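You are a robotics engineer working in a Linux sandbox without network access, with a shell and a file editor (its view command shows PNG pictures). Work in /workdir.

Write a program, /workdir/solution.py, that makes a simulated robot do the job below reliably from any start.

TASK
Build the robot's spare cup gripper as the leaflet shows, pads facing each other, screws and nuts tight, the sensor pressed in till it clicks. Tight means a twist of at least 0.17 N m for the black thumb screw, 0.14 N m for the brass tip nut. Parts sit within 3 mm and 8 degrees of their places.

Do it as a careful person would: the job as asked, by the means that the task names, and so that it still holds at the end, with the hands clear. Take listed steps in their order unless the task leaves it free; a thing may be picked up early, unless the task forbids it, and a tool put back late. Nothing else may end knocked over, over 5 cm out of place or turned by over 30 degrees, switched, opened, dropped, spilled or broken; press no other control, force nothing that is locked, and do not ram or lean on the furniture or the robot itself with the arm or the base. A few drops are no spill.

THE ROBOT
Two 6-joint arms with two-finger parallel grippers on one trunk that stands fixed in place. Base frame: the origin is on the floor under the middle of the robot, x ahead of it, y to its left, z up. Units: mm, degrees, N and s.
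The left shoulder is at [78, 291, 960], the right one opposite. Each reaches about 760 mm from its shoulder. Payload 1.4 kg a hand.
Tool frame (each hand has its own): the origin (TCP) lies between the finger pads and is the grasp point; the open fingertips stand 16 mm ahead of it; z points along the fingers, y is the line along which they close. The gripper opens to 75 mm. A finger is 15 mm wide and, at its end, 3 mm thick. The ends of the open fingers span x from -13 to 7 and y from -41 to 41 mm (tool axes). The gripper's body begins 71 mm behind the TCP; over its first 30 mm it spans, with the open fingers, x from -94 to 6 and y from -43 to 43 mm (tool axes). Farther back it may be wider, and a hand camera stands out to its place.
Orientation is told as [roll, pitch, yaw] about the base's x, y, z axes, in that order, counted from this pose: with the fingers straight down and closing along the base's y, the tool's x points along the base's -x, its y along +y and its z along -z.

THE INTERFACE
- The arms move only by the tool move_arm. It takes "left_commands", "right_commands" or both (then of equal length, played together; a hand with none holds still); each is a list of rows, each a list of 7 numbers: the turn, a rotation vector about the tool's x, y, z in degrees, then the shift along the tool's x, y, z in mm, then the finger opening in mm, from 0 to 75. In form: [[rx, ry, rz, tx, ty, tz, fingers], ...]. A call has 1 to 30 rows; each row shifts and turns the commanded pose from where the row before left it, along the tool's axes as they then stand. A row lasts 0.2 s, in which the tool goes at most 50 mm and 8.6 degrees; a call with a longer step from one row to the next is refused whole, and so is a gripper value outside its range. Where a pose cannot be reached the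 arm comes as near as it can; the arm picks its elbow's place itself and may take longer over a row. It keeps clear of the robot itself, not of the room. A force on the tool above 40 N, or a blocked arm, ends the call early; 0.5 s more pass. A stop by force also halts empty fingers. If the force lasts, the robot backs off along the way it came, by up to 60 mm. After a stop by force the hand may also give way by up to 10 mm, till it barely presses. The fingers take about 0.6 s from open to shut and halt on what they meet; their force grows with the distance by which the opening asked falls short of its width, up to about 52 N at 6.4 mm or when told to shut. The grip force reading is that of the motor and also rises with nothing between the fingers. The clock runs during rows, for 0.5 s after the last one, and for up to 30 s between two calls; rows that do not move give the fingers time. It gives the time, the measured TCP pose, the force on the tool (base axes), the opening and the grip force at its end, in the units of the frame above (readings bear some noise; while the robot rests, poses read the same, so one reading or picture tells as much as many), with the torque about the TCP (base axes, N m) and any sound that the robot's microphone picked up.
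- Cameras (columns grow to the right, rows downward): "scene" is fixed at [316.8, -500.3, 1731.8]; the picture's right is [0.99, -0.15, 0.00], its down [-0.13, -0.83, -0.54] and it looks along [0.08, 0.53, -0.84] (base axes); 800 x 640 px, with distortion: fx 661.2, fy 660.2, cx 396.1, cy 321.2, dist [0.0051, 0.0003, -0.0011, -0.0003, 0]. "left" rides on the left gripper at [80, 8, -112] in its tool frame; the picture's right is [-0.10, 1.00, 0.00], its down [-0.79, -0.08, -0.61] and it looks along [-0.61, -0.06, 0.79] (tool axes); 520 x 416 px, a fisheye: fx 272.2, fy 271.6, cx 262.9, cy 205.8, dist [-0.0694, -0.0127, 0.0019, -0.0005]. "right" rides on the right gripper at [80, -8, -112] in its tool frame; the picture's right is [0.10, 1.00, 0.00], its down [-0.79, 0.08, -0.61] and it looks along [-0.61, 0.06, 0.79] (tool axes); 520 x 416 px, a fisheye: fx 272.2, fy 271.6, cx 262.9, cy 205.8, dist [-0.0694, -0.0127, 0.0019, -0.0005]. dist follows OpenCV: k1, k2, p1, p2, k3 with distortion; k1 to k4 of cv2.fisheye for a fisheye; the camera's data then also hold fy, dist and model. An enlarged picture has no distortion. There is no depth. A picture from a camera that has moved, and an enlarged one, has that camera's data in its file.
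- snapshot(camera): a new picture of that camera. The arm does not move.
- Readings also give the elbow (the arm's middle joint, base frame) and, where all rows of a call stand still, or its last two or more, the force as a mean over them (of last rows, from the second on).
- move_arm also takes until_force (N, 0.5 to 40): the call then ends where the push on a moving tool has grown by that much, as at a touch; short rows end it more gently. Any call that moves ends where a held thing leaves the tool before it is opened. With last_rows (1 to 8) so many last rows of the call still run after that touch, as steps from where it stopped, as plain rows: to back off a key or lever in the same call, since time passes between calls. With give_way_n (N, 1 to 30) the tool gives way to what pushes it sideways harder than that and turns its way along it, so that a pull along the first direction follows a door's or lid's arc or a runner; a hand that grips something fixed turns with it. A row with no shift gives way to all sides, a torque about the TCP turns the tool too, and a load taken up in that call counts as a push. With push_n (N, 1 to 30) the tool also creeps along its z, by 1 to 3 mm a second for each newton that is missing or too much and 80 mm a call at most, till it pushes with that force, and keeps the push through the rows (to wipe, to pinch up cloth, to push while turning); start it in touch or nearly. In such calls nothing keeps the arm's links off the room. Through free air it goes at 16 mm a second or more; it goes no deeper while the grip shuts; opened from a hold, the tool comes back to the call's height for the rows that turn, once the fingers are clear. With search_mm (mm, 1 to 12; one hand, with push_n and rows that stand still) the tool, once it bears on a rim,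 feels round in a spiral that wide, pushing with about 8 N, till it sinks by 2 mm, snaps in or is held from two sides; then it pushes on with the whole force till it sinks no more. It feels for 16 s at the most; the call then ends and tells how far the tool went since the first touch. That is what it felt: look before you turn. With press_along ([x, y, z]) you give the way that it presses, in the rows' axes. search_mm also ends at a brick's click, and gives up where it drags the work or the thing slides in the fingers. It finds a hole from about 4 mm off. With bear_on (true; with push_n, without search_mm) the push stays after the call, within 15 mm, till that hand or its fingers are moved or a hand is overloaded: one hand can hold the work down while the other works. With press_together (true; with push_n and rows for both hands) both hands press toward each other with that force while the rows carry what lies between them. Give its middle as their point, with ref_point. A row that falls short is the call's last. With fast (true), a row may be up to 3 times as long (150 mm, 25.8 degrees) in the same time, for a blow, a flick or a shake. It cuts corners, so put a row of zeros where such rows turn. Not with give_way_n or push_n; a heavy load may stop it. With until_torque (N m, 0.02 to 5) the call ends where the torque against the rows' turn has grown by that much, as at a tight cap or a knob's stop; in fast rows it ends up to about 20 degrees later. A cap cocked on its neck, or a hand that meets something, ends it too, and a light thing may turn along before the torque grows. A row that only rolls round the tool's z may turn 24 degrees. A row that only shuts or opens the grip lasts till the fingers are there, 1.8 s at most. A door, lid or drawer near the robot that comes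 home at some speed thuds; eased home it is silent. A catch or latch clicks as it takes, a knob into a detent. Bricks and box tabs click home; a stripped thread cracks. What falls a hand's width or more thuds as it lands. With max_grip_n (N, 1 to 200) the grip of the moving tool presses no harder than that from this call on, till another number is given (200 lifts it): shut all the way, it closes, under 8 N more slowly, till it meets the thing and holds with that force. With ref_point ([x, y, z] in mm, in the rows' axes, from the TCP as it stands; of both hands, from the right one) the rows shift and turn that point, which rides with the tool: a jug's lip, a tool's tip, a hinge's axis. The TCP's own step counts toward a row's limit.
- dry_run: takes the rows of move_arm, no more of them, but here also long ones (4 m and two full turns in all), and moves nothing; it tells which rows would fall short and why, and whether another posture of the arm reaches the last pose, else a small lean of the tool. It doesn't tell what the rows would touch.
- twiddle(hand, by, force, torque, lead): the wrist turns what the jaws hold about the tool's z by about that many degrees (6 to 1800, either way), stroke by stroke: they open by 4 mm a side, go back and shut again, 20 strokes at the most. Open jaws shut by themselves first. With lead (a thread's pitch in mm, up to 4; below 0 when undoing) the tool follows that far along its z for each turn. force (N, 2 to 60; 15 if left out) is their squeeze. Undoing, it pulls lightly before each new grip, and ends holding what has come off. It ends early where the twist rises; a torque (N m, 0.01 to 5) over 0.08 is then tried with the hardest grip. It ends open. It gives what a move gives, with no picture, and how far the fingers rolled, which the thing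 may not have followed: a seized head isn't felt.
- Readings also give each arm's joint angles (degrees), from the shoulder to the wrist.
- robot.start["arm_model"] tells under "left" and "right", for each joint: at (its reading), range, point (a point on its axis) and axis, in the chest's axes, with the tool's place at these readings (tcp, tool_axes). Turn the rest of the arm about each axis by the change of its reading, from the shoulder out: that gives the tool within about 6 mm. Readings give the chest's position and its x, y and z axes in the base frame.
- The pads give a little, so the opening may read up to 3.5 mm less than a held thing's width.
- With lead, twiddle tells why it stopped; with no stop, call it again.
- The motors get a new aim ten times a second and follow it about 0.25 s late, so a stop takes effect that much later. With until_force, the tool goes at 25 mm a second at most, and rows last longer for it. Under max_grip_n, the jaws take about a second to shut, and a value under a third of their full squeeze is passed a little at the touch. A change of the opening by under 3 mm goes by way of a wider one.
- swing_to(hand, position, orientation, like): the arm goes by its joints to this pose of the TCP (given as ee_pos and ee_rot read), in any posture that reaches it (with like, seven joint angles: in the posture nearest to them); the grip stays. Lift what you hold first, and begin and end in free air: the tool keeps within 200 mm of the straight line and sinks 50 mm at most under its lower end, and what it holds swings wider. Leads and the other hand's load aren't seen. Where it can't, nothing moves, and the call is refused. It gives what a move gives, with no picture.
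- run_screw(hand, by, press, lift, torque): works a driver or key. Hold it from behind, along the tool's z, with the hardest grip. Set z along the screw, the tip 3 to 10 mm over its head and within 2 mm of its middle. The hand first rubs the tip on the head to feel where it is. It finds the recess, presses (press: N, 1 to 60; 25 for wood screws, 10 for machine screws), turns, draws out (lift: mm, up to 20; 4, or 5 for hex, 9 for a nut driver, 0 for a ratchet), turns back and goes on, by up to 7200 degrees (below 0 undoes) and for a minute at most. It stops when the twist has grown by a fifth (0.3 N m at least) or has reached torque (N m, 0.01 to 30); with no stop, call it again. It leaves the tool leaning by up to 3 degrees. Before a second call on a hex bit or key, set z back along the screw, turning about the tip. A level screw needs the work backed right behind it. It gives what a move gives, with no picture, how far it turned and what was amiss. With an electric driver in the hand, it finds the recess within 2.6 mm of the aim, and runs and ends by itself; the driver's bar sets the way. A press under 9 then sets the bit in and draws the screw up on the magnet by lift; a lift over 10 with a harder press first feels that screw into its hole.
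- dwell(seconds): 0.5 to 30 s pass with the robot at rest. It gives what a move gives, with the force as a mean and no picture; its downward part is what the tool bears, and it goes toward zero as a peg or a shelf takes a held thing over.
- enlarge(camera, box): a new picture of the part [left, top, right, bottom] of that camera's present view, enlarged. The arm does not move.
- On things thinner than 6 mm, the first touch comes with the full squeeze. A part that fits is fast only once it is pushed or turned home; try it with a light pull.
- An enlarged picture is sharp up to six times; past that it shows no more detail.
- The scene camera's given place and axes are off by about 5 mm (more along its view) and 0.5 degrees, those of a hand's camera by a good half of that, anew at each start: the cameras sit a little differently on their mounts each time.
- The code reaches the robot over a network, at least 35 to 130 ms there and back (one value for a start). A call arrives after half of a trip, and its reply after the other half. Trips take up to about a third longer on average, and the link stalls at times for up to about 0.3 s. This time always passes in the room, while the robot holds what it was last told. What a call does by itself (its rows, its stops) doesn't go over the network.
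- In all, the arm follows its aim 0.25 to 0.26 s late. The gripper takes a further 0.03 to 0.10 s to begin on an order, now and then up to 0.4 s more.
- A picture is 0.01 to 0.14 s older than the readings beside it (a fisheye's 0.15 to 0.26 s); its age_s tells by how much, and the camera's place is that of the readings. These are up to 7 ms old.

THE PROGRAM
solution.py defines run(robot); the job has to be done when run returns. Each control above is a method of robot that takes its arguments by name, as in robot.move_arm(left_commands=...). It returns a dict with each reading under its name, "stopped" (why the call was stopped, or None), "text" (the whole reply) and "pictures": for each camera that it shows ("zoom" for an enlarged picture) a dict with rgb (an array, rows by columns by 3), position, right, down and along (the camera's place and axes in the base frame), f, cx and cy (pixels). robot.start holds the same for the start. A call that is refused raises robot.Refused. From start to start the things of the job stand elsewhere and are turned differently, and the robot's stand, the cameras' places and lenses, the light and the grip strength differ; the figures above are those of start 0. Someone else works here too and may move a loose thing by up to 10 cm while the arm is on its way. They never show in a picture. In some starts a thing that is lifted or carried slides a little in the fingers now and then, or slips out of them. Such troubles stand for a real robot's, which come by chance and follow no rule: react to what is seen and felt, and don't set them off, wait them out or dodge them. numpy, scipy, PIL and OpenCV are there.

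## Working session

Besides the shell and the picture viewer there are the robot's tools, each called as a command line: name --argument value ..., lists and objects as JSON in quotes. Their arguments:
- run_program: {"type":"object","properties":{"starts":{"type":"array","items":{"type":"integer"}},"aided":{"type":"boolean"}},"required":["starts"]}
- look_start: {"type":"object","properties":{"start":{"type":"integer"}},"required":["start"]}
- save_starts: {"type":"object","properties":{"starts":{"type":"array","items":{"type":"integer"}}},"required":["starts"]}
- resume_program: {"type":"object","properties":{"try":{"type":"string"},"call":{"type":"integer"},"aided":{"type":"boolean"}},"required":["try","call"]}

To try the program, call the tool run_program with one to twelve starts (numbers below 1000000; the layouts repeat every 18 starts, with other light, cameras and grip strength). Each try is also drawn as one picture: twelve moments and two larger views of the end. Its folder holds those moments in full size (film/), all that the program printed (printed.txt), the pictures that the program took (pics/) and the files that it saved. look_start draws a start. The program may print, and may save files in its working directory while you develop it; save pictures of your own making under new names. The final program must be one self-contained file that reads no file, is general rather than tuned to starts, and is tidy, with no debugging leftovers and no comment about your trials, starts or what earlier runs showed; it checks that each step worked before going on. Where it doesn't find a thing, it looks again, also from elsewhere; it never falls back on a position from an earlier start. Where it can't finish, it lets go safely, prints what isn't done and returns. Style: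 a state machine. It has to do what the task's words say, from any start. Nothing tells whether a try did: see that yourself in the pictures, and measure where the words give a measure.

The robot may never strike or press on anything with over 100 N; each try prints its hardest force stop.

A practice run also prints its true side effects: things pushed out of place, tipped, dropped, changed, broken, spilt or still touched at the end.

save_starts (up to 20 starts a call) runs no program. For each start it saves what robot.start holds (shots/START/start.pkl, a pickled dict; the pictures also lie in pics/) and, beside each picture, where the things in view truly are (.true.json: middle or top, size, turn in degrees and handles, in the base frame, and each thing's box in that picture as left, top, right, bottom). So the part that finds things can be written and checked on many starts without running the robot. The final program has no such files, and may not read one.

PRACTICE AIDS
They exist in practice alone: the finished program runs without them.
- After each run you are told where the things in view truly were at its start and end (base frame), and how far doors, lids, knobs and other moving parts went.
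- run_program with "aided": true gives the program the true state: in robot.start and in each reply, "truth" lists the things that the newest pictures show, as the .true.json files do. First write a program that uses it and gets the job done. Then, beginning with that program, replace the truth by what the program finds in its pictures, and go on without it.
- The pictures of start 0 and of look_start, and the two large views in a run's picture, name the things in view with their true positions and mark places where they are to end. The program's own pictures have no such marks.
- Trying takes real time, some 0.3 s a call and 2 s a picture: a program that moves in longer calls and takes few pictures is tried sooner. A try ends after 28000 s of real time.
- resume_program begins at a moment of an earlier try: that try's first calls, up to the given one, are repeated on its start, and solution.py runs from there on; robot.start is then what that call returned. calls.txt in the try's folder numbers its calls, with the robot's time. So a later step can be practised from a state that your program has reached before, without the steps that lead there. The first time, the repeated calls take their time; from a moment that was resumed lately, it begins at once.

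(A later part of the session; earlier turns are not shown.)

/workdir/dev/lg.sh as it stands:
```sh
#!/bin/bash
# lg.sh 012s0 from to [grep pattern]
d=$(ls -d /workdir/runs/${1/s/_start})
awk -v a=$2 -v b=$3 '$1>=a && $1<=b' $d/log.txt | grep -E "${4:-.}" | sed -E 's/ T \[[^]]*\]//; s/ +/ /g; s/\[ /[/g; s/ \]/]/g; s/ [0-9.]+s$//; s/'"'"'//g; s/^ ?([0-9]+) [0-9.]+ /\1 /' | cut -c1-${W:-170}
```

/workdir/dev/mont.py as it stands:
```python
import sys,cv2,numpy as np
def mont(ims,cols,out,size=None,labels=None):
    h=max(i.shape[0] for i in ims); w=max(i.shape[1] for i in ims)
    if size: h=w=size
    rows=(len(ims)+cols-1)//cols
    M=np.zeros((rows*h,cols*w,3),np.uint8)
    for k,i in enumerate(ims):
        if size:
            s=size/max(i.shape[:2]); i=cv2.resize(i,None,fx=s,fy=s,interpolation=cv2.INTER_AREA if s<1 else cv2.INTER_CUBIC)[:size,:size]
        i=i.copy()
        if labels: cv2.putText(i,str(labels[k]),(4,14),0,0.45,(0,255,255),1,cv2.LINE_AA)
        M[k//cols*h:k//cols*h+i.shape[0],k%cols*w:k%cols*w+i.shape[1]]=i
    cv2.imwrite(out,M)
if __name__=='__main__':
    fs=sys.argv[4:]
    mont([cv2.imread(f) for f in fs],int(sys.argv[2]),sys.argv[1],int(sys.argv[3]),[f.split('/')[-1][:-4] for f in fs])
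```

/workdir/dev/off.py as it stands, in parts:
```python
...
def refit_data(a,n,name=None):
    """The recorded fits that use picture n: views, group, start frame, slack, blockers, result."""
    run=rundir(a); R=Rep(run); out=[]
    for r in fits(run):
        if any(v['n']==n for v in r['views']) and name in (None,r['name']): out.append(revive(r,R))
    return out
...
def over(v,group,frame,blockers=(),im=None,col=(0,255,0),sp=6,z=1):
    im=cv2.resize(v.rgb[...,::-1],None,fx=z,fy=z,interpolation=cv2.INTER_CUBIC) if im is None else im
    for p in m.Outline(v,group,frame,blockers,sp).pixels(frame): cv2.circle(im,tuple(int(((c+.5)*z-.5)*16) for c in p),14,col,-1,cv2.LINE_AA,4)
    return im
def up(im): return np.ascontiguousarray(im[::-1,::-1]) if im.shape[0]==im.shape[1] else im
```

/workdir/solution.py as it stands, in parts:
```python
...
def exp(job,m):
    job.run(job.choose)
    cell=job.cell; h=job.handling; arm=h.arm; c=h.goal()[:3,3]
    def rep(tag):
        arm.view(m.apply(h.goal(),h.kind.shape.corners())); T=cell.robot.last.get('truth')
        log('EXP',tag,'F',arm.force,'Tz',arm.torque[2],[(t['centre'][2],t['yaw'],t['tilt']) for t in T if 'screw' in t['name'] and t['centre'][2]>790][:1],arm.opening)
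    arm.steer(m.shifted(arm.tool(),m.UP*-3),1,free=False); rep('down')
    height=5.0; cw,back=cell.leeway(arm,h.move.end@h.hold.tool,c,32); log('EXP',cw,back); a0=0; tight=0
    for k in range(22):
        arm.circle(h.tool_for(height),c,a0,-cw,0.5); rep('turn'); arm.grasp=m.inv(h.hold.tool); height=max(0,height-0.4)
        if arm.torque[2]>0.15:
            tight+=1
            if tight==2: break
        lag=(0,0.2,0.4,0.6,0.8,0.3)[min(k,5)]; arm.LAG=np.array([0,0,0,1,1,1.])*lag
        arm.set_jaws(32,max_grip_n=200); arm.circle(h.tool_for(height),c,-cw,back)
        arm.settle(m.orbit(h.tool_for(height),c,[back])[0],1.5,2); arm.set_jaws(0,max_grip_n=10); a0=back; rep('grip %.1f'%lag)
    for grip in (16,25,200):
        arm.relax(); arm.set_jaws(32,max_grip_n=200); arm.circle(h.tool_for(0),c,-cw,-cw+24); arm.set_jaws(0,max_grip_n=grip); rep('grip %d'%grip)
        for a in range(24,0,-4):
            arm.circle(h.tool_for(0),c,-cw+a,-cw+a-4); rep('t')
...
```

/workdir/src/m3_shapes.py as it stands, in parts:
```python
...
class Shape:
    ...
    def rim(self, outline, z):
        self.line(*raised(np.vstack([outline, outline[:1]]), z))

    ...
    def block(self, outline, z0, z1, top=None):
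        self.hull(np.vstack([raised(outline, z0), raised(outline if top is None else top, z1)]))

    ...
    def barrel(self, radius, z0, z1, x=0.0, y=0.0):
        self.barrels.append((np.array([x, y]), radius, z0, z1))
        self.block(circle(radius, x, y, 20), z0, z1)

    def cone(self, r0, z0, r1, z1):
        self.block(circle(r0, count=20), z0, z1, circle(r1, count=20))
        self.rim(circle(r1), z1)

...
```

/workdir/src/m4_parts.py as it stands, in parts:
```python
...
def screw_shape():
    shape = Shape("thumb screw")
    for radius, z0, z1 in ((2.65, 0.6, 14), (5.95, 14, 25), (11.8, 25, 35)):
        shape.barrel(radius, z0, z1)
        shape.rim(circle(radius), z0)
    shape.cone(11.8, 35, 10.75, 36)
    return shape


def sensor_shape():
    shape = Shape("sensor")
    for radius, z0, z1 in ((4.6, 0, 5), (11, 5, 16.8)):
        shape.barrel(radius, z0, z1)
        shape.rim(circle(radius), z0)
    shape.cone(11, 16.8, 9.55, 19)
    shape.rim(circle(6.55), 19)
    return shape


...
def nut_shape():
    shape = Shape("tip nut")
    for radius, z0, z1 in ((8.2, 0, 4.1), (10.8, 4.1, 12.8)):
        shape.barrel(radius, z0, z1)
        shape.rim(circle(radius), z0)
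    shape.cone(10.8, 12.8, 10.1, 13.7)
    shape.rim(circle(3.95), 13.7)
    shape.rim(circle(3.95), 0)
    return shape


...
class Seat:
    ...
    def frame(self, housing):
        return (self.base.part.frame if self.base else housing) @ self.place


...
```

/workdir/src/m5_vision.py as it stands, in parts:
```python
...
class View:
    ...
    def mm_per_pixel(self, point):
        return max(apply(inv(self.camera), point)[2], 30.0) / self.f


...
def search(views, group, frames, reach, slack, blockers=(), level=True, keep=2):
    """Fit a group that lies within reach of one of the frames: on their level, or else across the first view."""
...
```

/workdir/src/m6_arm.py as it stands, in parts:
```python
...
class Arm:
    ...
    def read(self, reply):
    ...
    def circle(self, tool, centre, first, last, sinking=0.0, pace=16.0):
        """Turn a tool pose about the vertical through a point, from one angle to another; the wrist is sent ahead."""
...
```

```bash
cd /workdir && cat src/ma_skills.py src/mb_job.py
```

```text
from m9_plan import *
def log(*a): pass


# ----------------------------------------------------------------------------
# Carrying out one move
# ----------------------------------------------------------------------------

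class Handling:
    def __init__(self, cell, move):
        self.cell, self.move = cell, move
        self.arm, self.part, self.kind, self.hold, self.seat = move.arm, move.part, move.part.kind, move.hold, move.seat
        self.group = [(self.kind.shape, np.eye(4))]

    # Picking up

    def grip_pose(self, rise=0.0):
        """The tool's pose for the planned hold, on the part as it was last seen."""
        seen = self.kind.nearest(self.part.frame, self.move.start)
        axes = flat(yaw=yaw_of(seen @ inv(self.move.start))) @ self.move.start @ self.hold.tool
        return pose((seen @ self.hold.tool)[:3, 3] + UP * rise, axes[:3, :3])

    def headroom(self, tool):
        """How far the tool has to rise till its fingertips are over the part."""
        return self.part.corners()[:, 2].max() - apply(tool, jaws_shape(self.hold.width).corners())[:, 2].min()

    def recognise(self):
        """Look anew at whatever lies where the part is thought to be."""
        cell, part = self.cell, self.part
        view = self.arm.view(part.corners(), 60 if self.kind is DOWEL else 30)
        if self.kind is not DOWEL:
            cell.parts.remove(part)
            around = part.centre() + grid((-45, 45), (-45, 45), (0,))
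            kinds = [kind for kind in KINDS if kind is not DOWEL and (cell.loose(kind) or cell.lacking(kind))]
            for seen in Scan(cell, view, part.centre()).parts(kinds, np.vstack([around, part.corners()])):
                if norm(seen.centre() - part.centre()) > 15:
                    raise Setback("the %s has been moved" % seen.kind.name)
                if seen.kind is not self.kind or gap(self.kind.nearest(seen.frame, part.frame), part.frame)[1] > 10:
                    raise Setback("the %s lies otherwise than was thought" % seen.kind.name)
                cell.parts.remove(seen)
                part.frame = seen.frame
            cell.parts.append(part)
        if not self.refit(view, 12 if self.kind is DOWEL else 8):
            cell.parts.remove(part)
            raise Setback("the %s is not where it was seen" % self.kind.name)

    def refit(self, view, reach):
        part, group = self.part, list(self.group)
        blockers = self.cell.blockers(part)
        if self.cell.level_at(part.centre(), DOWEL) > TABLE:
            group.append((BOARD.shape, inv(part.frame) @ self.cell.fixtures["board"][1]))
            blockers = [blocker for blocker in blockers if blocker[0] is not BOARD.shape]
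        slack = slack_about(part.frame, pose(part.centre()), (reach, reach, 1.0 if reach > 5 else 0.2, 0.5, 0.5, 3))
        found = search([view], group, [part.frame], reach, slack, blockers)
        if found.score > 0.4:
            part.frame = found.frame
            if len(group) > 1:
                self.cell.fixtures["board"] = BOARD.shape, found.frame @ group[1][1]
        return found.score > 0.4

    def holding(self):
        return max(1.2, self.hold.width - 5) < self.arm.opening < self.hold.width + 2

    def pick(self):
        arm, part = self.arm, self.part
        lift = self.headroom(self.grip_pose()) + 16
        arm.travel(self.grip_pose(lift), self.hold.width + 2 * Planner.SIDE_ROOM)
        self.recognise()
        arm.settle(self.grip_pose(lift - 10), 1.5)
        arm.settle(self.grip_pose(4), 1.0)
        self.refit(arm.view(part.corners(), 25 if self.kind is DOWEL else 8), 4)
        arm.settle(self.grip_pose())
        astray = step_of(inv(arm.tool()) @ self.kind.nearest(part.frame, self.move.start) @ self.hold.tool)
        log('astray', astray)
        arm.set_jaws(0, max_grip_n=200)
        if not self.holding():
            arm.set_jaws(self.hold.width + 2 * Planner.SIDE_ROOM)
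            arm.shift(UP * lift)
            raise Setback("the jaws did not close on the %s" % self.kind.name)
        arm.held, arm.grasp = part, step(astray * (1, 0, 1, 0, 1, 0)) @ inv(self.hold.tool)
        arm.rise(30, 4.0)
        self.check_held()

    def check_held(self):
        if not self.holding():
            raise Setback("the %s slipped out of the jaws" % self.kind.name)

    # Looking at the held part

    def held_frame(self):
        return self.arm.tool() @ self.arm.grasp

    def sight_held(self, views, reach):
        """Find the part between the jaws, in which it may have slid or swung."""
        arm, tool = self.arm, self.arm.tool()
        pivot = tool @ flat(z=10)
        blockers = self.cell.blockers(self.part)
        slack = slack_about(self.held_frame(), pivot, (reach / 3, 0.4, reach / 3, 0.7, reach / 2, 1.5))
        found = fit(views, self.group, self.held_frame(), slack, blockers, (8, 4))
        if found.score < 0.45 and found.count > 25:
            frames = [pivot @ spin(y=pitch) @ inv(pivot) @ self.held_frame() for pitch in span(30, 6)]
            slack = slack_about(self.held_frame(), pivot, (4, 0.6, 4, 1, 6, 2))
            rival = search(views, self.group, frames, 8, slack, blockers, level=False, keep=3)
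            if rival.score > found.score + 0.12 and rival.count > 0.6 * found.count:
                found = rival
        if found.score > 0.33:
            log('grasp change', step_of(inv(pivot) @ found.frame @ inv(self.held_frame()) @ pivot))
            arm.grasp = inv(tool) @ found.frame
        return found.score > 0.33

    def sight(self, reach=2.0):
        """Measure anew where the hand, the held part and its seat are."""
        self.check_held()
        cell, arm = self.cell, self.arm
        along = np.clip(apply(inv(cell.housing), self.goal()[:3, 3])[0], -80, 80)
        points = np.vstack([apply(cell.housing, grid((along - 36, along + 36), (-28, 28), (0,))),
                            apply(self.held_frame(), self.kind.shape.corners())])
        views = [arm.view(points, reach + 2), cell.scene_view(points)]
        if not cell.sight_work(arm, views[:1], reach + 3) and not cell.sight_work(arm, views[:1], 15):
            log('NO HOUSING')
        seen = self.sight_held(views, reach)
        if self.seat.base:
            cell.sight_tower(self.seat.base, views)
        return seen

    # Putting in

    def goal(self):
        return self.kind.nearest(self.seat.frame(self.cell.housing), self.move.end)

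    def foot(self):
        """The end of the part that goes in first, in its own frame."""
        return UP * self.kind.height * (self.move.end[2, 2] < 0)

    def offset(self):
        return apply(self.held_frame(), self.foot()) - apply(self.goal(), self.foot())

    def tool_for(self, height, aside=(0.0, 0.0)):
        return shifted(self.goal(), (*aside, height)) @ inv(self.arm.grasp)

    def bring(self, height, within, aside=(0.0, 0.0)):
        corners = self.kind.shape.corners()
        leading = corners[np.abs(corners[:, 2] - self.foot()[2]) < 1]
        self.arm.settle(self.tool_for(height, aside), within, 4, apply(self.arm.grasp, leading), 4.0)

    def sink(self, height, pace=1.5, aside=(0.0, 0.0)):
        self.arm.steer(self.tool_for(height, aside), pace, free=False, until_force=16)
        self.check_held()

    def enter(self, entry):
        """Get past one opening or pin: hover over it, dip, and look whether the part went in."""
        self.bring(entry + 3, 1.0)
        for attempt in range(12):
            aside = min(0.2 * max(attempt - 1, 0), 1.4) * turn(UP * 137 * attempt)[:2, 0]
            for _ in range(3):
                self.sight()
                log('align', self.offset(), turn_of((self.held_frame() @ inv(self.goal()))[:3, :3]))
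                close = norm(self.offset()[:2] - aside) < 1.2
                self.bring(entry + 1.8, 0.7, aside)
                if close:
                    break
            self.sink(entry - 5, aside=aside)
            self.sight()
            log('DIP', attempt, entry, step_of(inv(self.goal()) @ self.held_frame()), self.arm.force)
            if self.offset()[2] < entry - (3.2 if self.seat.fastened else 1.6):
                return
            self.arm.steer(self.tool_for(entry + 2), free=False, rest=0)
        raise Setback("the %s does not go in" % self.kind.name)

    def insert(self):
        arm, bottom = self.arm, release_height(self.kind)
        arm.travel(self.tool_for(self.seat.entries[0] + 14))
        self.sight(5.0)
        for entry in self.seat.entries:
            self.enter(entry)
        self.sink(bottom - (0 if bottom else 1.0) if self.seat.fastened else self.seat.entries[-1] - 7, 3.0)
        log('SUNK', self.offset(), arm.force)
        if self.kind is RACK or self.seat.base:
            self.centre_rack()

    def centre_rack(self):
        """A rack slides easily; bring it back to its place by the part that the hand holds."""
        arm, along = self.arm, self.cell.housing[:3, 0]
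        for _ in range(5):
            arm.relax()
            self.sight()
            astray = (apply(self.held_frame(), self.foot()) - self.seat.home(self.cell.housing)[:3, 3]) @ along
            log('centre', astray)
            if abs(astray) < 0.9:
                break
            arm.steer(shifted(arm.tool(), -along * (astray + np.sign(astray) * 0.5)), 2.0, free=False)

    def release(self):
        arm = self.arm
        arm.relax()
        self.part.frame, arm.held = self.held_frame(), None
        arm.set_jaws(self.hold.width + Planner.SIDE_ROOM)
        arm.rise(self.headroom(arm.tool()) + 12)

    def set_down(self):
        """Lay the part on the table, to be taken up again in another way."""
        arm, end = self.arm, self.move.end
        arm.travel(shifted(end, UP * 25) @ inv(arm.grasp))
        self.check_held()
        self.sight_held([arm.view(apply(self.held_frame(), self.kind.shape.corners()))], 4.0)
        arm.settle(shifted(end, UP * 7) @ inv(arm.grasp), 1.5)
        arm.shift(UP * -14, 1.0, until_force=4)
        self.release()
from ma_skills import *


# ----------------------------------------------------------------------------
# The job as a state machine: each state returns the next one
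# ----------------------------------------------------------------------------

class Job:
    def __init__(self, robot):
        self.cell = Cell(robot)
        self.steps = leaflet_steps()
        self.handling = None
        self.setbacks = 0

    def run(self, state=None):
        state = state or self.locate
        while state:
            try:
                state = self.enter(state)
            except (Setback, self.cell.robot.Refused) as trouble:
                print("Setback:", trouble)
                log("SETBACK", trouble)
                self.setbacks += 1
                state = self.recover if self.setbacks < 4 else None

    def enter(self, state):
        return state()

    def locate(self):
        """Find the housing and the leaflet, moving the arms out of the scene camera's way as needed."""
        cell = self.cell
        for heading in (-45, -100, -15):
            for arm in cell.arms:
                arm.parked[0] = heading
                cell.park(arm)
            if cell.find_housing():
                break
        else:
            raise Setback("the housing is not to be seen")
        for arm in cell.arms:
            arm.parked = cell.parking(arm)
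            cell.park(arm)
        cell.find_leaflet()
        return self.take_stock

    def take_stock(self):
        cell = self.cell
        wanted = lambda: [kind for kind in KINDS if cell.lacking(kind) > 0]
        if "board" not in cell.fixtures:
            survey(cell, cell.scene_view, cell.area(-560, 560), [BOARD, COVER])
        kinds = wanted()
        for x in (-380, 0, 380):
            survey(cell, cell.scene_view, cell.area(x - 200, x + 200), kinds)
        cell.prune()
        for x, y in [(x, y) for x in (0, -200, 200, -400, 400) for y in (-90, 90)]:
            if not wanted():
                break
            spot = apply(cell.housing, (x, y, -HOUSING_HEIGHT))
            arm = cell.look_down_on(spot)
            if arm:
                survey(cell, arm.view, spot + grid((-130, 130), (-130, 130), (0,)), wanted())
                cell.prune()
        log('stock', [(p.kind.name, p.frame[:2, 3].round(), int(tilt_of(p.frame)), round(p.score, 2)) for p in cell.loose()])
        return self.choose

    def choose(self):
        cell = self.cell
        seats = next((free for step in self.steps if (free := [seat for seat in step if not seat.part])), None)
        if not seats:
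            return self.finish
        if not cell.loose(seats[0].kind):
            raise Setback("no %s is in sight" % seats[0].kind.name)
        move = plan(cell, seats)
        if move is None:
            raise Setback("no arm can bring the %s to its seat" % seats[0].kind.name)
        log('PLAN', move.part.kind.name, move.arm.side, 'cost %.1f' % move.cost, 'lean', 180 - tilt_of(move.end @ move.hold.tool), move.seat is not None)
        if not move.arm.calibrated:
            cell.calibrate(move.arm)
        self.handling = Handling(cell, move)
        return self.pick

    def pick(self):
        self.handling.pick()
        return self.insert if self.handling.seat else self.relay

    def relay(self):
        self.handling.set_down()
        return self.choose

    def insert(self):
        self.handling.insert()
        return self.let_go if self.handling.seat.fastened else self.fasten

    def fasten(self):
        return self.let_go

    def let_go(self):
        handling = self.handling
        handling.release()
        part, seat = handling.part, handling.seat
        part.seat, seat.part, part.frame = seat, part, seat.frame(self.cell.housing)
        points = np.vstack([part.corners(), apply(self.cell.housing, grid((-30, 30), (-28, 28), (0,))) + (part.frame - self.cell.housing)[:3, 3] * (1, 1, 0)])
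        views = [handling.arm.view(points), self.cell.scene_view(points)]
        self.cell.sight_work(handling.arm, views[:1])
        found = fit(views, handling.group, part.frame, np.array([2, 2, 2, 2, 2, 4.0]), self.cell.blockers(part))
        log('SEATED', part.kind.name, round(found.score, 2), step_of(inv(part.frame) @ found.frame))
        self.setbacks = 0
        return self.choose

    def recover(self):
        for arm in self.cell.arms:
            if arm.held:
                return None
        self.cell.prune()
        return self.take_stock if any(self.cell.lacking(kind) > 0 for kind in KINDS) else self.choose

    def finish(self):
        for arm in self.cell.arms:
            self.cell.park(arm)


def run(robot):
    Job(robot).run()
```

```bash
cd /workdir && W=220 dev/lg.sh 022s104 0 330 | head -80; ls runs; ls runs/022_start104 | head -30
```

```text
293 STATE choose real 1
293 PLAN thumb screw left cost 3.5 lean 10.000000000000028 True
293 STATE pick thumb screw real 4
294 l 30 swing<travel [579.9 326.1 808.6] F [2.1 0.9 -0.6] op 35.8 0.0 
295 l 2 swing<travel [581.9 326.4 807.9] F [0.5 1.1 0.2] op 35.8 0.1 
296 l 1 settle<travel [582.4 323. 805.2] F [2.9 0.7 0.] op 35.8 0.1 
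297 fit thumb screw fit_resting<identify [(l, 297)] score 0.32 n 79 d [-0.09 -0.48 0.09 -0.03 -0.02 1.11]
297 fit thumb screw fit_resting<identify [(l, 297)] score 0.19 n 105 d [-1.8 0.45 -0.01 0.05 0.04 -1.65]
297 fit thumb screw fit_resting<identify [(l, 297)] score 0.16 n 108 d [-1.44 0.37 0.04 -0.01 -0. -0.45]
297 fit sensor fit_resting<identify [(l, 297)] score 0.18 n 101 d [-3.39 0.45 -0.05 0.04 0.02 -0.96]
297 fit sensor fit_resting<identify [(l, 297)] score 0.18 n 79 d [-2.39 -0.04 -0.03 -0.03 0.02 3.52]
297 fit sensor fit_resting<identify [(l, 297)] score 0.16 n 84 d [-2.58 -0.97 -0.02 0.02 0.01 -0.52]
297 fit sensor fit_resting<identify [(l, 297)] score 0.20 n 104 d [-0.09 -4.71 -0.03 -0.01 -0.01 -0.03]
297 fit tip plate fit_resting<identify [(l, 297)] score 0.26 n 120 d [1.14 -1.79 0.06 0.03 0.03 5.72]
297 fit tip plate fit_resting<identify [(l, 297)] score 0.25 n 121 d [0.52 -2.3 0.12 -0.03 0.01 3.59]
297 fit thumb screw refit<recognise [(l, 297)] score 0.33 n 79 d [1.64 -1.71 0.52 -0.05 -0.05 0.19]
297 SETBACK the thumb screw is not where it was seen
297 STATE recover thumb screw real 11
297 STATE take_stock real 11
299 fit thumb screw fit_resting<identify [(s, 299)] score 0.57 n 111 d [-0.34 -0.39 0.11 0.18 0.13 -0.35]
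299 fit thumb screw fit_resting<identify [(s, 299)] score 0.28 n 115 d [-0.62 -0.06 0.02 0.06 0.1 1.95]
299 fit thumb screw fit_resting<identify [(s, 299)] score 0.37 n 99 d [1.85 -0.7 0.02 0.03 -0. -4.22]
301 fit thumb screw fit_resting<identify [(s, 301)] score 0.06 n 78 d [1.96 -4.65 -0. -0. 0. 0.19]
301 fit thumb screw fit_resting<identify [(s, 301)] score 0.07 n 83 d [0.72 1.25 -0.01 0.02 0.02 -0.29]
301 fit thumb screw fit_resting<identify [(s, 301)] score 0.10 n 64 d [2.28 -3.65 -0.01 0. -0. -4.04]
302 fit thumb screw fit_resting<identify [(s, 302)] score 0.10 n 50 d [-2.62 0.45 0.03 0.01 -0.02 1.61]
304 fit thumb screw fit_resting<identify [(s, 304)] score 0.06 n 78 d [1.81 -1.34 -0. -0.01 -0.03 0.76]
304 fit thumb screw fit_resting<identify [(s, 304)] score 0.07 n 80 d [1.18 -0.66 0. -0. 0.01 0.34]
304 fit thumb screw fit_resting<identify [(s, 304)] score 0.11 n 71 d [-2.93 1.91 -0.01 0.01 0. 5.08]
305 fit thumb screw fit_resting<identify [(s, 305)] score 0.13 n 45 d [-4.51 -0.32 0. -0. 0. -0.28]
305 stock [(finger, array([502., 246.]), 0, np.float64(0.87)), (pad, array([602., 199.]), 0, np.float64(0.78)), (pad, array([573., 244.]), 0, np.float64(0.79)), (tip plate, array([507., 408.]), 0, np.float64(0.82)), (tip
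305 STATE choose real 21
305 PLAN thumb screw left cost 3.3 lean 20.0 True
305 STATE pick thumb screw real 23
306 l 5 swing<travel [579.2 326.7 804.9] F [4. 0.4 -1.3] op 35.8 0.0 
307 l 1 settle<travel [582.7 325.3 808.7] F [1.8 0.3 -1.5] op 35.8 0.1 
308 fit thumb screw fit_resting<identify [(l, 308)] score 0.39 n 74 d [0.22 -1.07 0.13 -0.09 -0.06 -0.05]
308 fit thumb screw fit_resting<identify [(l, 308)] score 0.20 n 104 d [1.83 -3.9 -0.04 0.02 0.03 1.32]
308 fit thumb screw fit_resting<identify [(l, 308)] score 0.19 n 106 d [-2.32 -1.38 0.07 -0.07 -0.04 1.45]
308 fit sensor fit_resting<identify [(l, 308)] score 0.19 n 98 d [2.07 -2.52 0.01 0.04 0.11 -0.37]
308 fit sensor fit_resting<identify [(l, 308)] score 0.19 n 76 d [1.38 -4.82 0.04 0.01 -0.02 0.76]
308 fit sensor fit_resting<identify [(l, 308)] score 0.24 n 98 d [2.49 -4.16 -0.01 0.03 0.06 -2.09]
308 fit sensor fit_resting<identify [(l, 308)] score 0.21 n 103 d [1.41 -2.74 -0.04 -0.05 0.03 2.24]
308 fit tip plate fit_resting<identify [(l, 308)] score 0.18 n 166 d [0.39 0.06 0.07 0.1 -0.05 -2.55]
308 fit tip plate fit_resting<identify [(l, 308)] score 0.22 n 106 d [2.89 -4.23 0.1 -0.06 -0.14 0.71]
308 fit tip plate fit_resting<identify [(l, 308)] score 0.16 n 113 d [4.05 -4.97 0.02 0.12 -0.08 0.45]
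308 fit tip plate fit_resting<identify [(l, 308)] score 0.22 n 101 d [5.4 -4.91 -0.15 0.27 0.13 -0.83]
308 fit thumb screw refit<recognise [(l, 308)] score 0.40 n 74 d [1.28 -0.33 0.61 -0.17 -0.1 0.04]
308 SETBACK the thumb screw is not where it was seen
308 STATE recover thumb screw real 27
308 STATE take_stock real 27
310 fit thumb screw fit_resting<identify [(s, 310)] score 0.55 n 99 d [-0.1 -0.82 0.07 0.16 0.1 1.29]
310 fit thumb screw fit_resting<identify [(s, 310)] score 0.26 n 105 d [0.23 0.23 0.01 -0.05 -0.21 0.77]
310 fit thumb screw fit_resting<identify [(s, 310)] score 0.37 n 85 d [0.21 -0.44 -0.02 -0.08 0.03 -1.21]
313 fit thumb screw fit_resting<identify [(s, 313)] score 0.06 n 59 d [1.35 5.27 -0. 0. 0.01 0.33]
313 fit thumb screw fit_resting<identify [(s, 313)] score 0.05 n 62 d [1.05 5.02 0. -0. 0. 0.5]
313 fit thumb screw fit_resting<identify [(s, 313)] score 0.11 n 50 d [-2.7 -4.16 0. 0.01 0. 4.48]
316 fit thumb screw fit_resting<identify [(s, 316)] score 0.06 n 78 d [1.78 -1.07 -0.01 0.01 0.02 0.09]
316 fit thumb screw fit_resting<identify [(s, 316)] score 0.06 n 79 d [1.21 -4.31 0. -0.02 0.01 0.35]
316 fit thumb screw fit_resting<identify [(s, 316)] score 0.09 n 64 d [1.18 5.32 0. 0.01 0. -2.26]
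316 stock [(finger, array([502., 246.]), 0, np.float64(0.87)), (pad, array([602., 199.]), 0, np.float64(0.78)), (pad, array([573., 244.]), 0, np.float64(0.79)), (tip plate, array([507., 408.]), 0, np.float64(0.82)), (tip
316 STATE choose real 36
316 PLAN thumb screw left cost 3.6 lean 10.000000000000028 True
316 STATE pick thumb screw real 38
317 l 5 swing<travel [585. 323. 811.] F [-1. -0.2 0.5] op 35.8 0.0 
318 l 1 settle<travel [583. 322.6 809.5] F [-4.5 -0.7 -0.6] op 35.8 0.2 
319 fit thumb screw fit_resting<identify [(l, 319)] score 0.35 n 80 d [-0.16 -0.42 0.09 -0.05 -0.05 0.3]
319 fit thumb screw fit_resting<identify [(l, 319)] score 0.19 n 105 d [-1.52 -0.17 0.07 0. 0.11 -1.19]
319 fit thumb screw fit_resting<identify [(l, 319)] score 0.19 n 107 d [-2.57 2.46 -0. -0.05 -0.01 2.81]
319 fit sensor fit_resting<identify [(l, 319)] score 0.18 n 102 d [-3.26 0.45 0.01 -0.03 0.04 -1.24]
319 fit sensor fit_resting<identify [(l, 319)] score 0.19 n 79 d [-2.09 -1.01 0.01 0.03 0.02 -0.51]
319 fit sensor fit_resting<identify [(l, 319)] score 0.17 n 101 d [1.3 -5.34 0.03 0.02 -0. 0.]
319 fit sensor fit_resting<identify [(l, 319)] score 0.20 n 105 d [-0.63 1.46 0.03 -0.01 0. 3.27]
319 fit tip plate fit_resting<identify [(l, 319)] score 0.27 n 123 d [0.33 -1.56 -0.01 0.05 0.07 5.02]
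319 fit tip plate fit_resting<identify [(l, 319)] score 0.24 n 121 d [0.55 -1.96 0.07 0.13 0.08 3.51]
319 fit thumb screw refit<recognise [(l, 319)] score 0.35 n 79 d [0.37 -0.66 0.64 -0.09 -0.05 -0.05]
319 SETBACK the thumb screw is not where it was seen
319 STATE recover thumb screw real 42
319 STATE take_stock real 42
321 fit thumb screw fit_resting<identify [(s, 321)] score 0.57 n 112 d [-0.33 -0.47 0.1 0.16 0.11 -0.47]
001_start0
004_start0
005_start0
005_start18
006_start0
007_start0
008_start0
008_start1
009_start0
010_start0
010_start16
011_start100
011_start104
011_start105
011_start107
011_start92
011_start93
011_start94
011_start96
011_start99
012_start0
012_start104
013_start0
013_start18
014_start0
014_start18
015_start0
015_start104
016_start104
017_start104
018_start104
019_start104
020_start104
021_start104
022_start104
calls.txt
ck_293_0.0.pkl
ck_297_278.5.pkl
ck_305_278.5.pkl
ck_308_285.7.pkl
ck_316_285.7.pkl
ck_319_293.1.pkl
ck_327_293.1.pkl
film
film.png
fits.pkl
log.txt
pics
printed.txt
q.txt
solution.py
```

```bash
cd /workdir && cat dev/sf.py dev/off.py && OMP_NUM_THREADS=1 python dev/sf.py 022s104 4 400 r297 308 r319 2>&1 | tail -3; ls runs/022_start104/pics | head
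```

```text
"""show fits: sf.py RUN cols size n1 n2 ... (call numbers, or a:b ranges); prefix r = raw"""
import sys,pickle,glob,cv2,numpy as np
from mont import mont
def fits(run):
    out=[]
    try:
        with open(run+'/fits.pkl','rb') as f:
            while True: out.append(pickle.load(f))
    except (EOFError,FileNotFoundError,pickle.UnpicklingError): pass
    return out
def picmap(run):
    calls=[l.split() for l in open(run+'/calls.txt')]
    ns=[int(c[0]) for c in calls if c[3] in('enlarge','snapshot')]
    fs=[f for f in sorted(glob.glob(run+'/pics/*.png'),key=lambda f:int(f.split('/')[-1].split('_')[0])) if not f.split('/')[-1].startswith('000_')]
    return dict(zip(ns[len(ns)-len(fs):],fs))
def rundir(a): return sorted(glob.glob('/workdir/runs/'+a.replace('s','_start') +('' if 's' in a else '_*')))[0]
if __name__=='__main__':
    run=rundir(sys.argv[1]); pm=picmap(run); F=fits(run); ims=[]; labs=[]
    for a in sys.argv[4:]:
        raw=a[0]=='r'; a=a.lstrip('r')
        ns=[n for n in pm if int(a.split(':')[0])<=n<=int(a.split(':')[-1])]
        for n in ns:
            im=cv2.imread(pm[n]); lab=str(n); last={}
            for r in F:
                for v in r['views']:
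                    if v['n']==n: last[r['name']]=(r,v)
            for k,(r,v) in enumerate(last.values()):
                lab+=' %s %.2f'%(r['name'],r['score'])
                if not raw:
                    for p in v['px']: cv2.circle(im,(int(p[0]*16),int(p[1]*16)),14,[(0,255,0),(255,0,255),(0,255,255),(255,255,0)][k%4],-1,cv2.LINE_AA,4)
            ims.append(np.ascontiguousarray(im[::-1,::-1]) if im.shape[0]==im.shape[1] else im); labs.append(lab)
    mont(ims,int(sys.argv[2]),'/workdir/view/m.png',int(sys.argv[3]),labs)
"""Load a checkpoint offline; replay recorded pictures."""
from util import *
import glob,json,harness
from sf import picmap,rundir,fits
M=harness.mods(); m=M[0]
class Rep:
    class Refused(Exception): pass
    def __init__(s,run): s.pm=picmap(run); s.n=0
    def pic(s,n):
        f=s.pm[n]; j=json.load(open(f[:-4]+'.json')); j['rgb']=cv2.imread(f)[...,::-1].copy(); return j
    def enlarge(s,camera,box):
        s.n=min(k for k in s.pm if k>s.n); return dict(text='',stopped=None,pictures=dict(zoom=s.pic(s.n)))
def load(a,n):
    run=rundir(a); R=Rep(run); fixed={'robot':R}
    for k in m.KINDS+[m.BOARD]: fixed['k'+k.name]=k; fixed['s'+k.name]=k.shape
    for s in (m.HOUSING,m.CRADLE,m.LEAFLET): fixed['s'+s.name]=s
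    class U(pickle.Unpickler):
        def persistent_load(s,k): return fixed[k]
    fs=sorted(glob.glob(run+'/ck_*.pkl'),key=lambda f:int(f.split('ck_')[1].split('_')[0]))
    f=[f for f in fs if int(f.split('ck_')[1].split('_')[0])<=n][-1]
    job,nm,R.n=U(open(f,'rb')).load(); return job,nm,R
SH={k.name:k.shape for k in m.KINDS+[m.BOARD]}; SH.update({s.name:s for s in (m.HOUSING,m.CRADLE,m.LEAFLET,m.platform_shape(),m.wrist_shape())})
def refit_data(a,n,name=None):
    """The recorded fits that use picture n: views, group, start frame, slack, blockers, result."""
    run=rundir(a); R=Rep(run); out=[]
    for r in fits(run):
        if any(v['n']==n for v in r['views']) and name in (None,r['name']): out.append(revive(r,R))
    return out
def revive(r,R):
    V=[]
    for v in r['views']:
        sc=[]
        for nm,p,g,b in v['screens']:
            if b is None: s=SH[nm]
            else: s=m.Shape(nm); s.blocks=b
            sc.append((s,p,g))
        V.append(m.View(R.pic(v['n']),v['camera'],sc)); V[-1].n=v['n']
    return dict(r,views=V,group=[(SH[s],p) for s,p in r['group']],blockers=[(SH[s],p,g) for s,p,g in r['blockers']])
def over(v,group,frame,blockers=(),im=None,col=(0,255,0),sp=6,z=1):
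    im=cv2.resize(v.rgb[...,::-1],None,fx=z,fy=z,interpolation=cv2.INTER_CUBIC) if im is None else im
    for p in m.Outline(v,group,frame,blockers,sp).pixels(frame): cv2.circle(im,tuple(int(((c+.5)*z-.5)*16) for c in p),14,col,-1,cv2.LINE_AA,4)
    return im
def up(im): return np.ascontiguousarray(im[::-1,::-1]) if im.shape[0]==im.shape[1] else im
330_zoom.json
330_zoom.png
334_zoom.json
334_zoom.png
335_zoom.json
335_zoom.png
336_zoom.json
336_zoom.png
337_zoom.json
337_zoom.png
```

```bash
cd /workdir && ls runs/022_start104/pics | wc -l; tail -5 runs/022_start104/calls.txt; wc -l runs/022_start104/calls.txt; df -h /workdir | tail -1
```

```text
190
519 575.6 s enlarge
520 577.0 s move_arm
521 577.1 s enlarge
522 578.5 s move_arm
523 578.5 s enlarge
523 runs/022_start104/calls.txt
/dev/vda        252G  3.0G   79G   4% /
```

View /workdir/view/m.png

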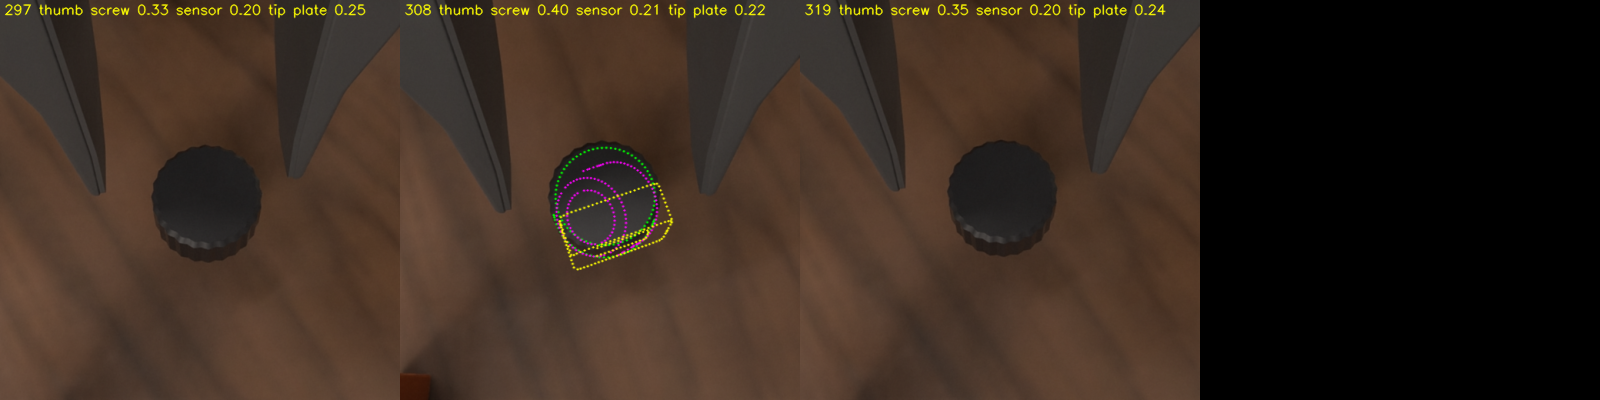

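```bash
cd /workdir && cat > dev/d_kn.py <<'E'
from off import *
import sys
def shape(v):
    s=m.Shape('thumb screw')
    for radius,z0,z1 in ((2.65,.6,14),(5.95,14,25),(v[0],v[1],v[2])):
        s.barrel(radius,z0,z1); s.rim(m.circle(radius),z0)
    if v[3]: s.rim(m.circle(v[0]),v[2])
    s.block(m.circle(v[0],count=20),v[2],36,m.circle(v[4],count=20))
    if v[5]: s.rim(m.circle(v[4]),36)
    return s
ims=[]
for n in (297,308,319):
    r=refit_data('022s104',n,'thumb screw')[-1]; V=r['views'][0]
    print(n,V.mm_per_pixel(r['frame'][:3,3]))
    for blur in (0.7,1.5,2.2):
        V.tone=cv2.GaussianBlur(V.rgb.astype(np.float32),(0,0),blur); V.cache={}
        out=[]
        for v in ((11.8,25,35,0,10.75,1),(11.8,25,35,1,10.75,1),(11.8,25,35,1,10.75,0),(11.7,25.5,35.5,1,11,0),(11.7,25,36,1,11.7,0)):
            if v[2]==36: v=(*v[:2],35.9,*v[3:])
            f=m.search([V],[(shape(v),np.eye(4))],[r['frame']],8,r['slack'],r['blockers']); out.append('%.2f %s'%(f.score,f.frame[:3,3].round(1)))
            if blur==0.7 and n==308: ims.append(up(over(V,[(shape(v),np.eye(4))],f.frame,z=3))[450:1150,450:1150])
        print(blur,out)
cv2.imwrite('/workdir/view/m.png',cv2.resize(np.hstack(ims[1:]),None,fx=.6,fy=.6,interpolation=cv2.INTER_AREA))
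E
OMP_NUM_THREADS=1 python dev/d_kn.py
```

```text
297 0.2016105612733407
0.7 ['0.34 [590.8 307.2 740.7]', '0.46 [590.8 306.7 742.5]', '0.61 [590.8 306.7 742.5]', '0.60 [590.8 306.4 742.9]', '0.60 [590.7 306.7 742.2]']
1.5 ['0.31 [590.7 307.1 740.8]', '0.44 [590.8 306.7 742.4]', '0.62 [590.8 306.7 742.4]', '0.61 [590.8 306.4 742.9]', '0.61 [590.7 306.7 742.2]']
2.2 ['0.31 [590.7 307.1 740.9]', '0.43 [590.8 306.7 742.4]', '0.63 [590.8 306.7 742.4]', '0.61 [590.8 306.4 742.9]', '0.61 [590.7 306.8 742.1]']
308 0.20089496224917783
0.7 ['0.42 [590.5 308.6 740.8]', '0.53 [590.5 308.3 743.6]', '0.46 [590.  308.6 740.2]', '0.45 [589.7 309.9 739.2]', '0.45 [589.7 308.7 739.9]']
1.5 ['0.40 [590.5 308.6 740.8]', '0.52 [590.5 308.3 743.7]', '0.61 [590.4 308.3 743.3]', '0.45 [589.6 308.8 740. ]', '0.45 [589.7 308.8 739.8]']
2.2 ['0.38 [590.4 308.6 740.8]', '0.48 [590.5 308.3 743.6]', '0.59 [590.4 308.3 743.6]', '0.43 [589.4 309.1 739.6]', '0.44 [589.6 308.8 739.7]']
319 0.20162891045670453
0.7 ['0.38 [589.6 308.2 741.1]', '0.48 [589.7 307.9 742.3]', '0.61 [589.7 307.9 742.2]', '0.60 [589.7 307.6 742.7]', '0.61 [589.7 307.9 742. ]']
1.5 ['0.33 [589.7 308.2 740.9]', '0.45 [589.8 307.9 742.3]', '0.63 [589.7 307.9 742.3]', '0.62 [589.8 307.6 742.8]', '0.62 [589.7 307.9 742.1]']
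2.2 ['0.33 [589.7 308.2 740.9]', '0.44 [589.7 308.  742.3]', '0.63 [589.7 307.9 742.3]', '0.63 [589.8 307.6 742.8]', '0.62 [589.7 307.9 742.1]']
```

View /workdir/view/m.png

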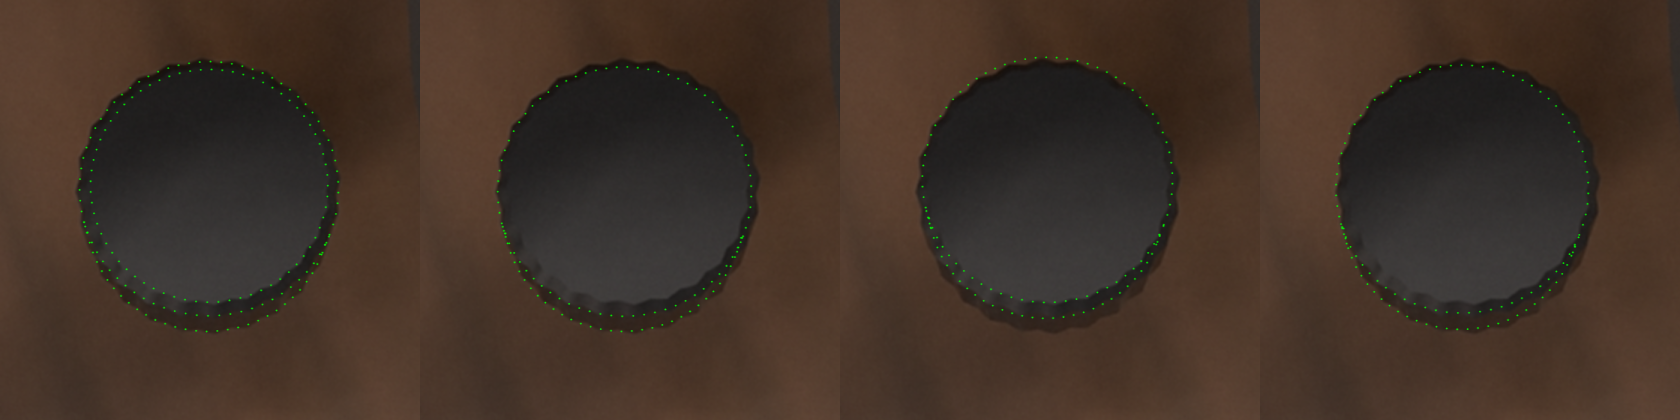

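```bash
cd /workdir && python - <<'E'
import re
p='src/m4_parts.py'; s=open(p).read()
s=s.replace('''((2.65, 0.6, 14), (5.95, 14, 25), (11.8, 25, 35)):
        shape.barrel(radius, z0, z1)
        shape.rim(circle(radius), z0)
    shape.cone(11.8, 35, 10.75, 36)''','''((2.65, 0.6, 14), (5.95, 14, 25), (11.95, 25, 35.2)):
        shape.barrel(radius, z0, z1)
        shape.rim(circle(radius), z0)
    shape.rim(circle(11.95), 35.2)
    shape.block(circle(10.75, count=20), 35, 36)''')
s=s.replace('''((8.2, 0, 4.1), (10.8, 4.1, 12.8)):
        shape.barrel(radius, z0, z1)
        shape.rim(circle(radius), z0)
    shape.cone(10.8, 12.8, 10.1, 13.7)''','''((8.2, 0, 4.1), (10.85, 4.1, 13)):
        shape.barrel(radius, z0, z1)
        shape.rim(circle(radius), z0)
    shape.rim(circle(10.85), 13)
    shape.block(circle(9.8, count=20), 12.8, 13.7)''')
s=s.replace('''    shape.cone(11, 16.8, 9.55, 19)
''','''    shape.cone(11, 16.8, 9.55, 19)
    shape.rim(circle(11), 16.8)
''')
open(p,'w').write(s)
E
sed -i 's/    job.run(job.choose)$/    job.run(job.choose)\n    if not job.handling.arm.held: return/' solution.py
```

```text
(no output)
```

resume_program --try "018_start104" --call 293 --aided true

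```text
start 104: the program ran to its end; ended at 561 s after 219 calls; force stops 0; side effects: gripper screw0 is still touched; picture: runs/023_start104/film.png
truly, at the start (base frame, mm): brass pinion middle [375.0, 558.0, 745.0], turned 25.0 degrees; blue cover middle [40.0, 576.0, 755.0], turned -51.0 degrees; jaw rack middle [152.0, 675.0, 786.0], turned -91.0 degrees; steel dowel middle [326.0, 227.0, 759.0], turned -41.0 degrees; white finger middle [200.0, 363.0, 768.0], turned 106.0 degrees; orange pad middle [569.0, 255.0, 762.0], turned 23.0 degrees; grey tip plate middle [499.0, 416.0, 744.0], turned 36.0 degrees; jaw rack middle [345.0, 603.0, 786.0], turned 45.0 degrees; steel dowel middle [364.0, 194.0, 759.0], turned -41.0 degrees; white finger middle [495.0, 259.0, 768.0], turned -36.0 degrees; orange pad middle [598.0, 210.0, 762.0], turned -143.0 degrees; grey tip plate middle [263.0, 336.0, 744.0], turned 22.0 degrees; cup sensor middle [559.0, 404.0, 750.0], turned 53.0 degrees; black thumb screw middle [585.0, 320.0, 758.0], turned -54.0 degrees; brass tip nut middle [484.0, 361.0, 747.0], turned -48.0 degrees; black thumb screw middle [651.0, 338.0, 758.0], turned 101.0 degrees
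truly, at the end (base frame, mm): brass pinion middle [304.0, 445.0, 805.0], turned 45.0 degrees; blue cover middle [304.0, 445.0, 813.0], turned 135.0 degrees; jaw rack middle [316.0, 426.0, 846.0], turned -45.0 degrees; steel dowel middle [353.0, 373.0, 813.0], turned -123.0 degrees; white finger middle [200.0, 363.0, 768.0], turned 106.0 degrees; orange pad middle [569.0, 255.0, 762.0], turned 23.0 degrees; grey tip plate middle [499.0, 416.0, 744.0], turned 36.0 degrees; jaw rack middle [292.0, 464.0, 846.0], turned 135.0 degrees; steel dowel middle [255.0, 519.0, 813.0], turned 46.0 degrees; white finger middle [495.0, 259.0, 768.0], turned -36.0 degrees; orange pad middle [598.0, 210.0, 762.0], turned -143.0 degrees; grey tip plate middle [263.0, 336.0, 744.0], turned 22.0 degrees; cup sensor middle [559.0, 404.0, 750.0], turned 53.0 degrees; black thumb screw middle [376.0, 373.0, 820.0], turned 159.0 degrees; brass tip nut middle [484.0, 361.0, 747.0], turned -48.0 degrees; black thumb screw middle [651.0, 338.0, 758.0], turned 101.0 degrees
seated 6 real 305
```

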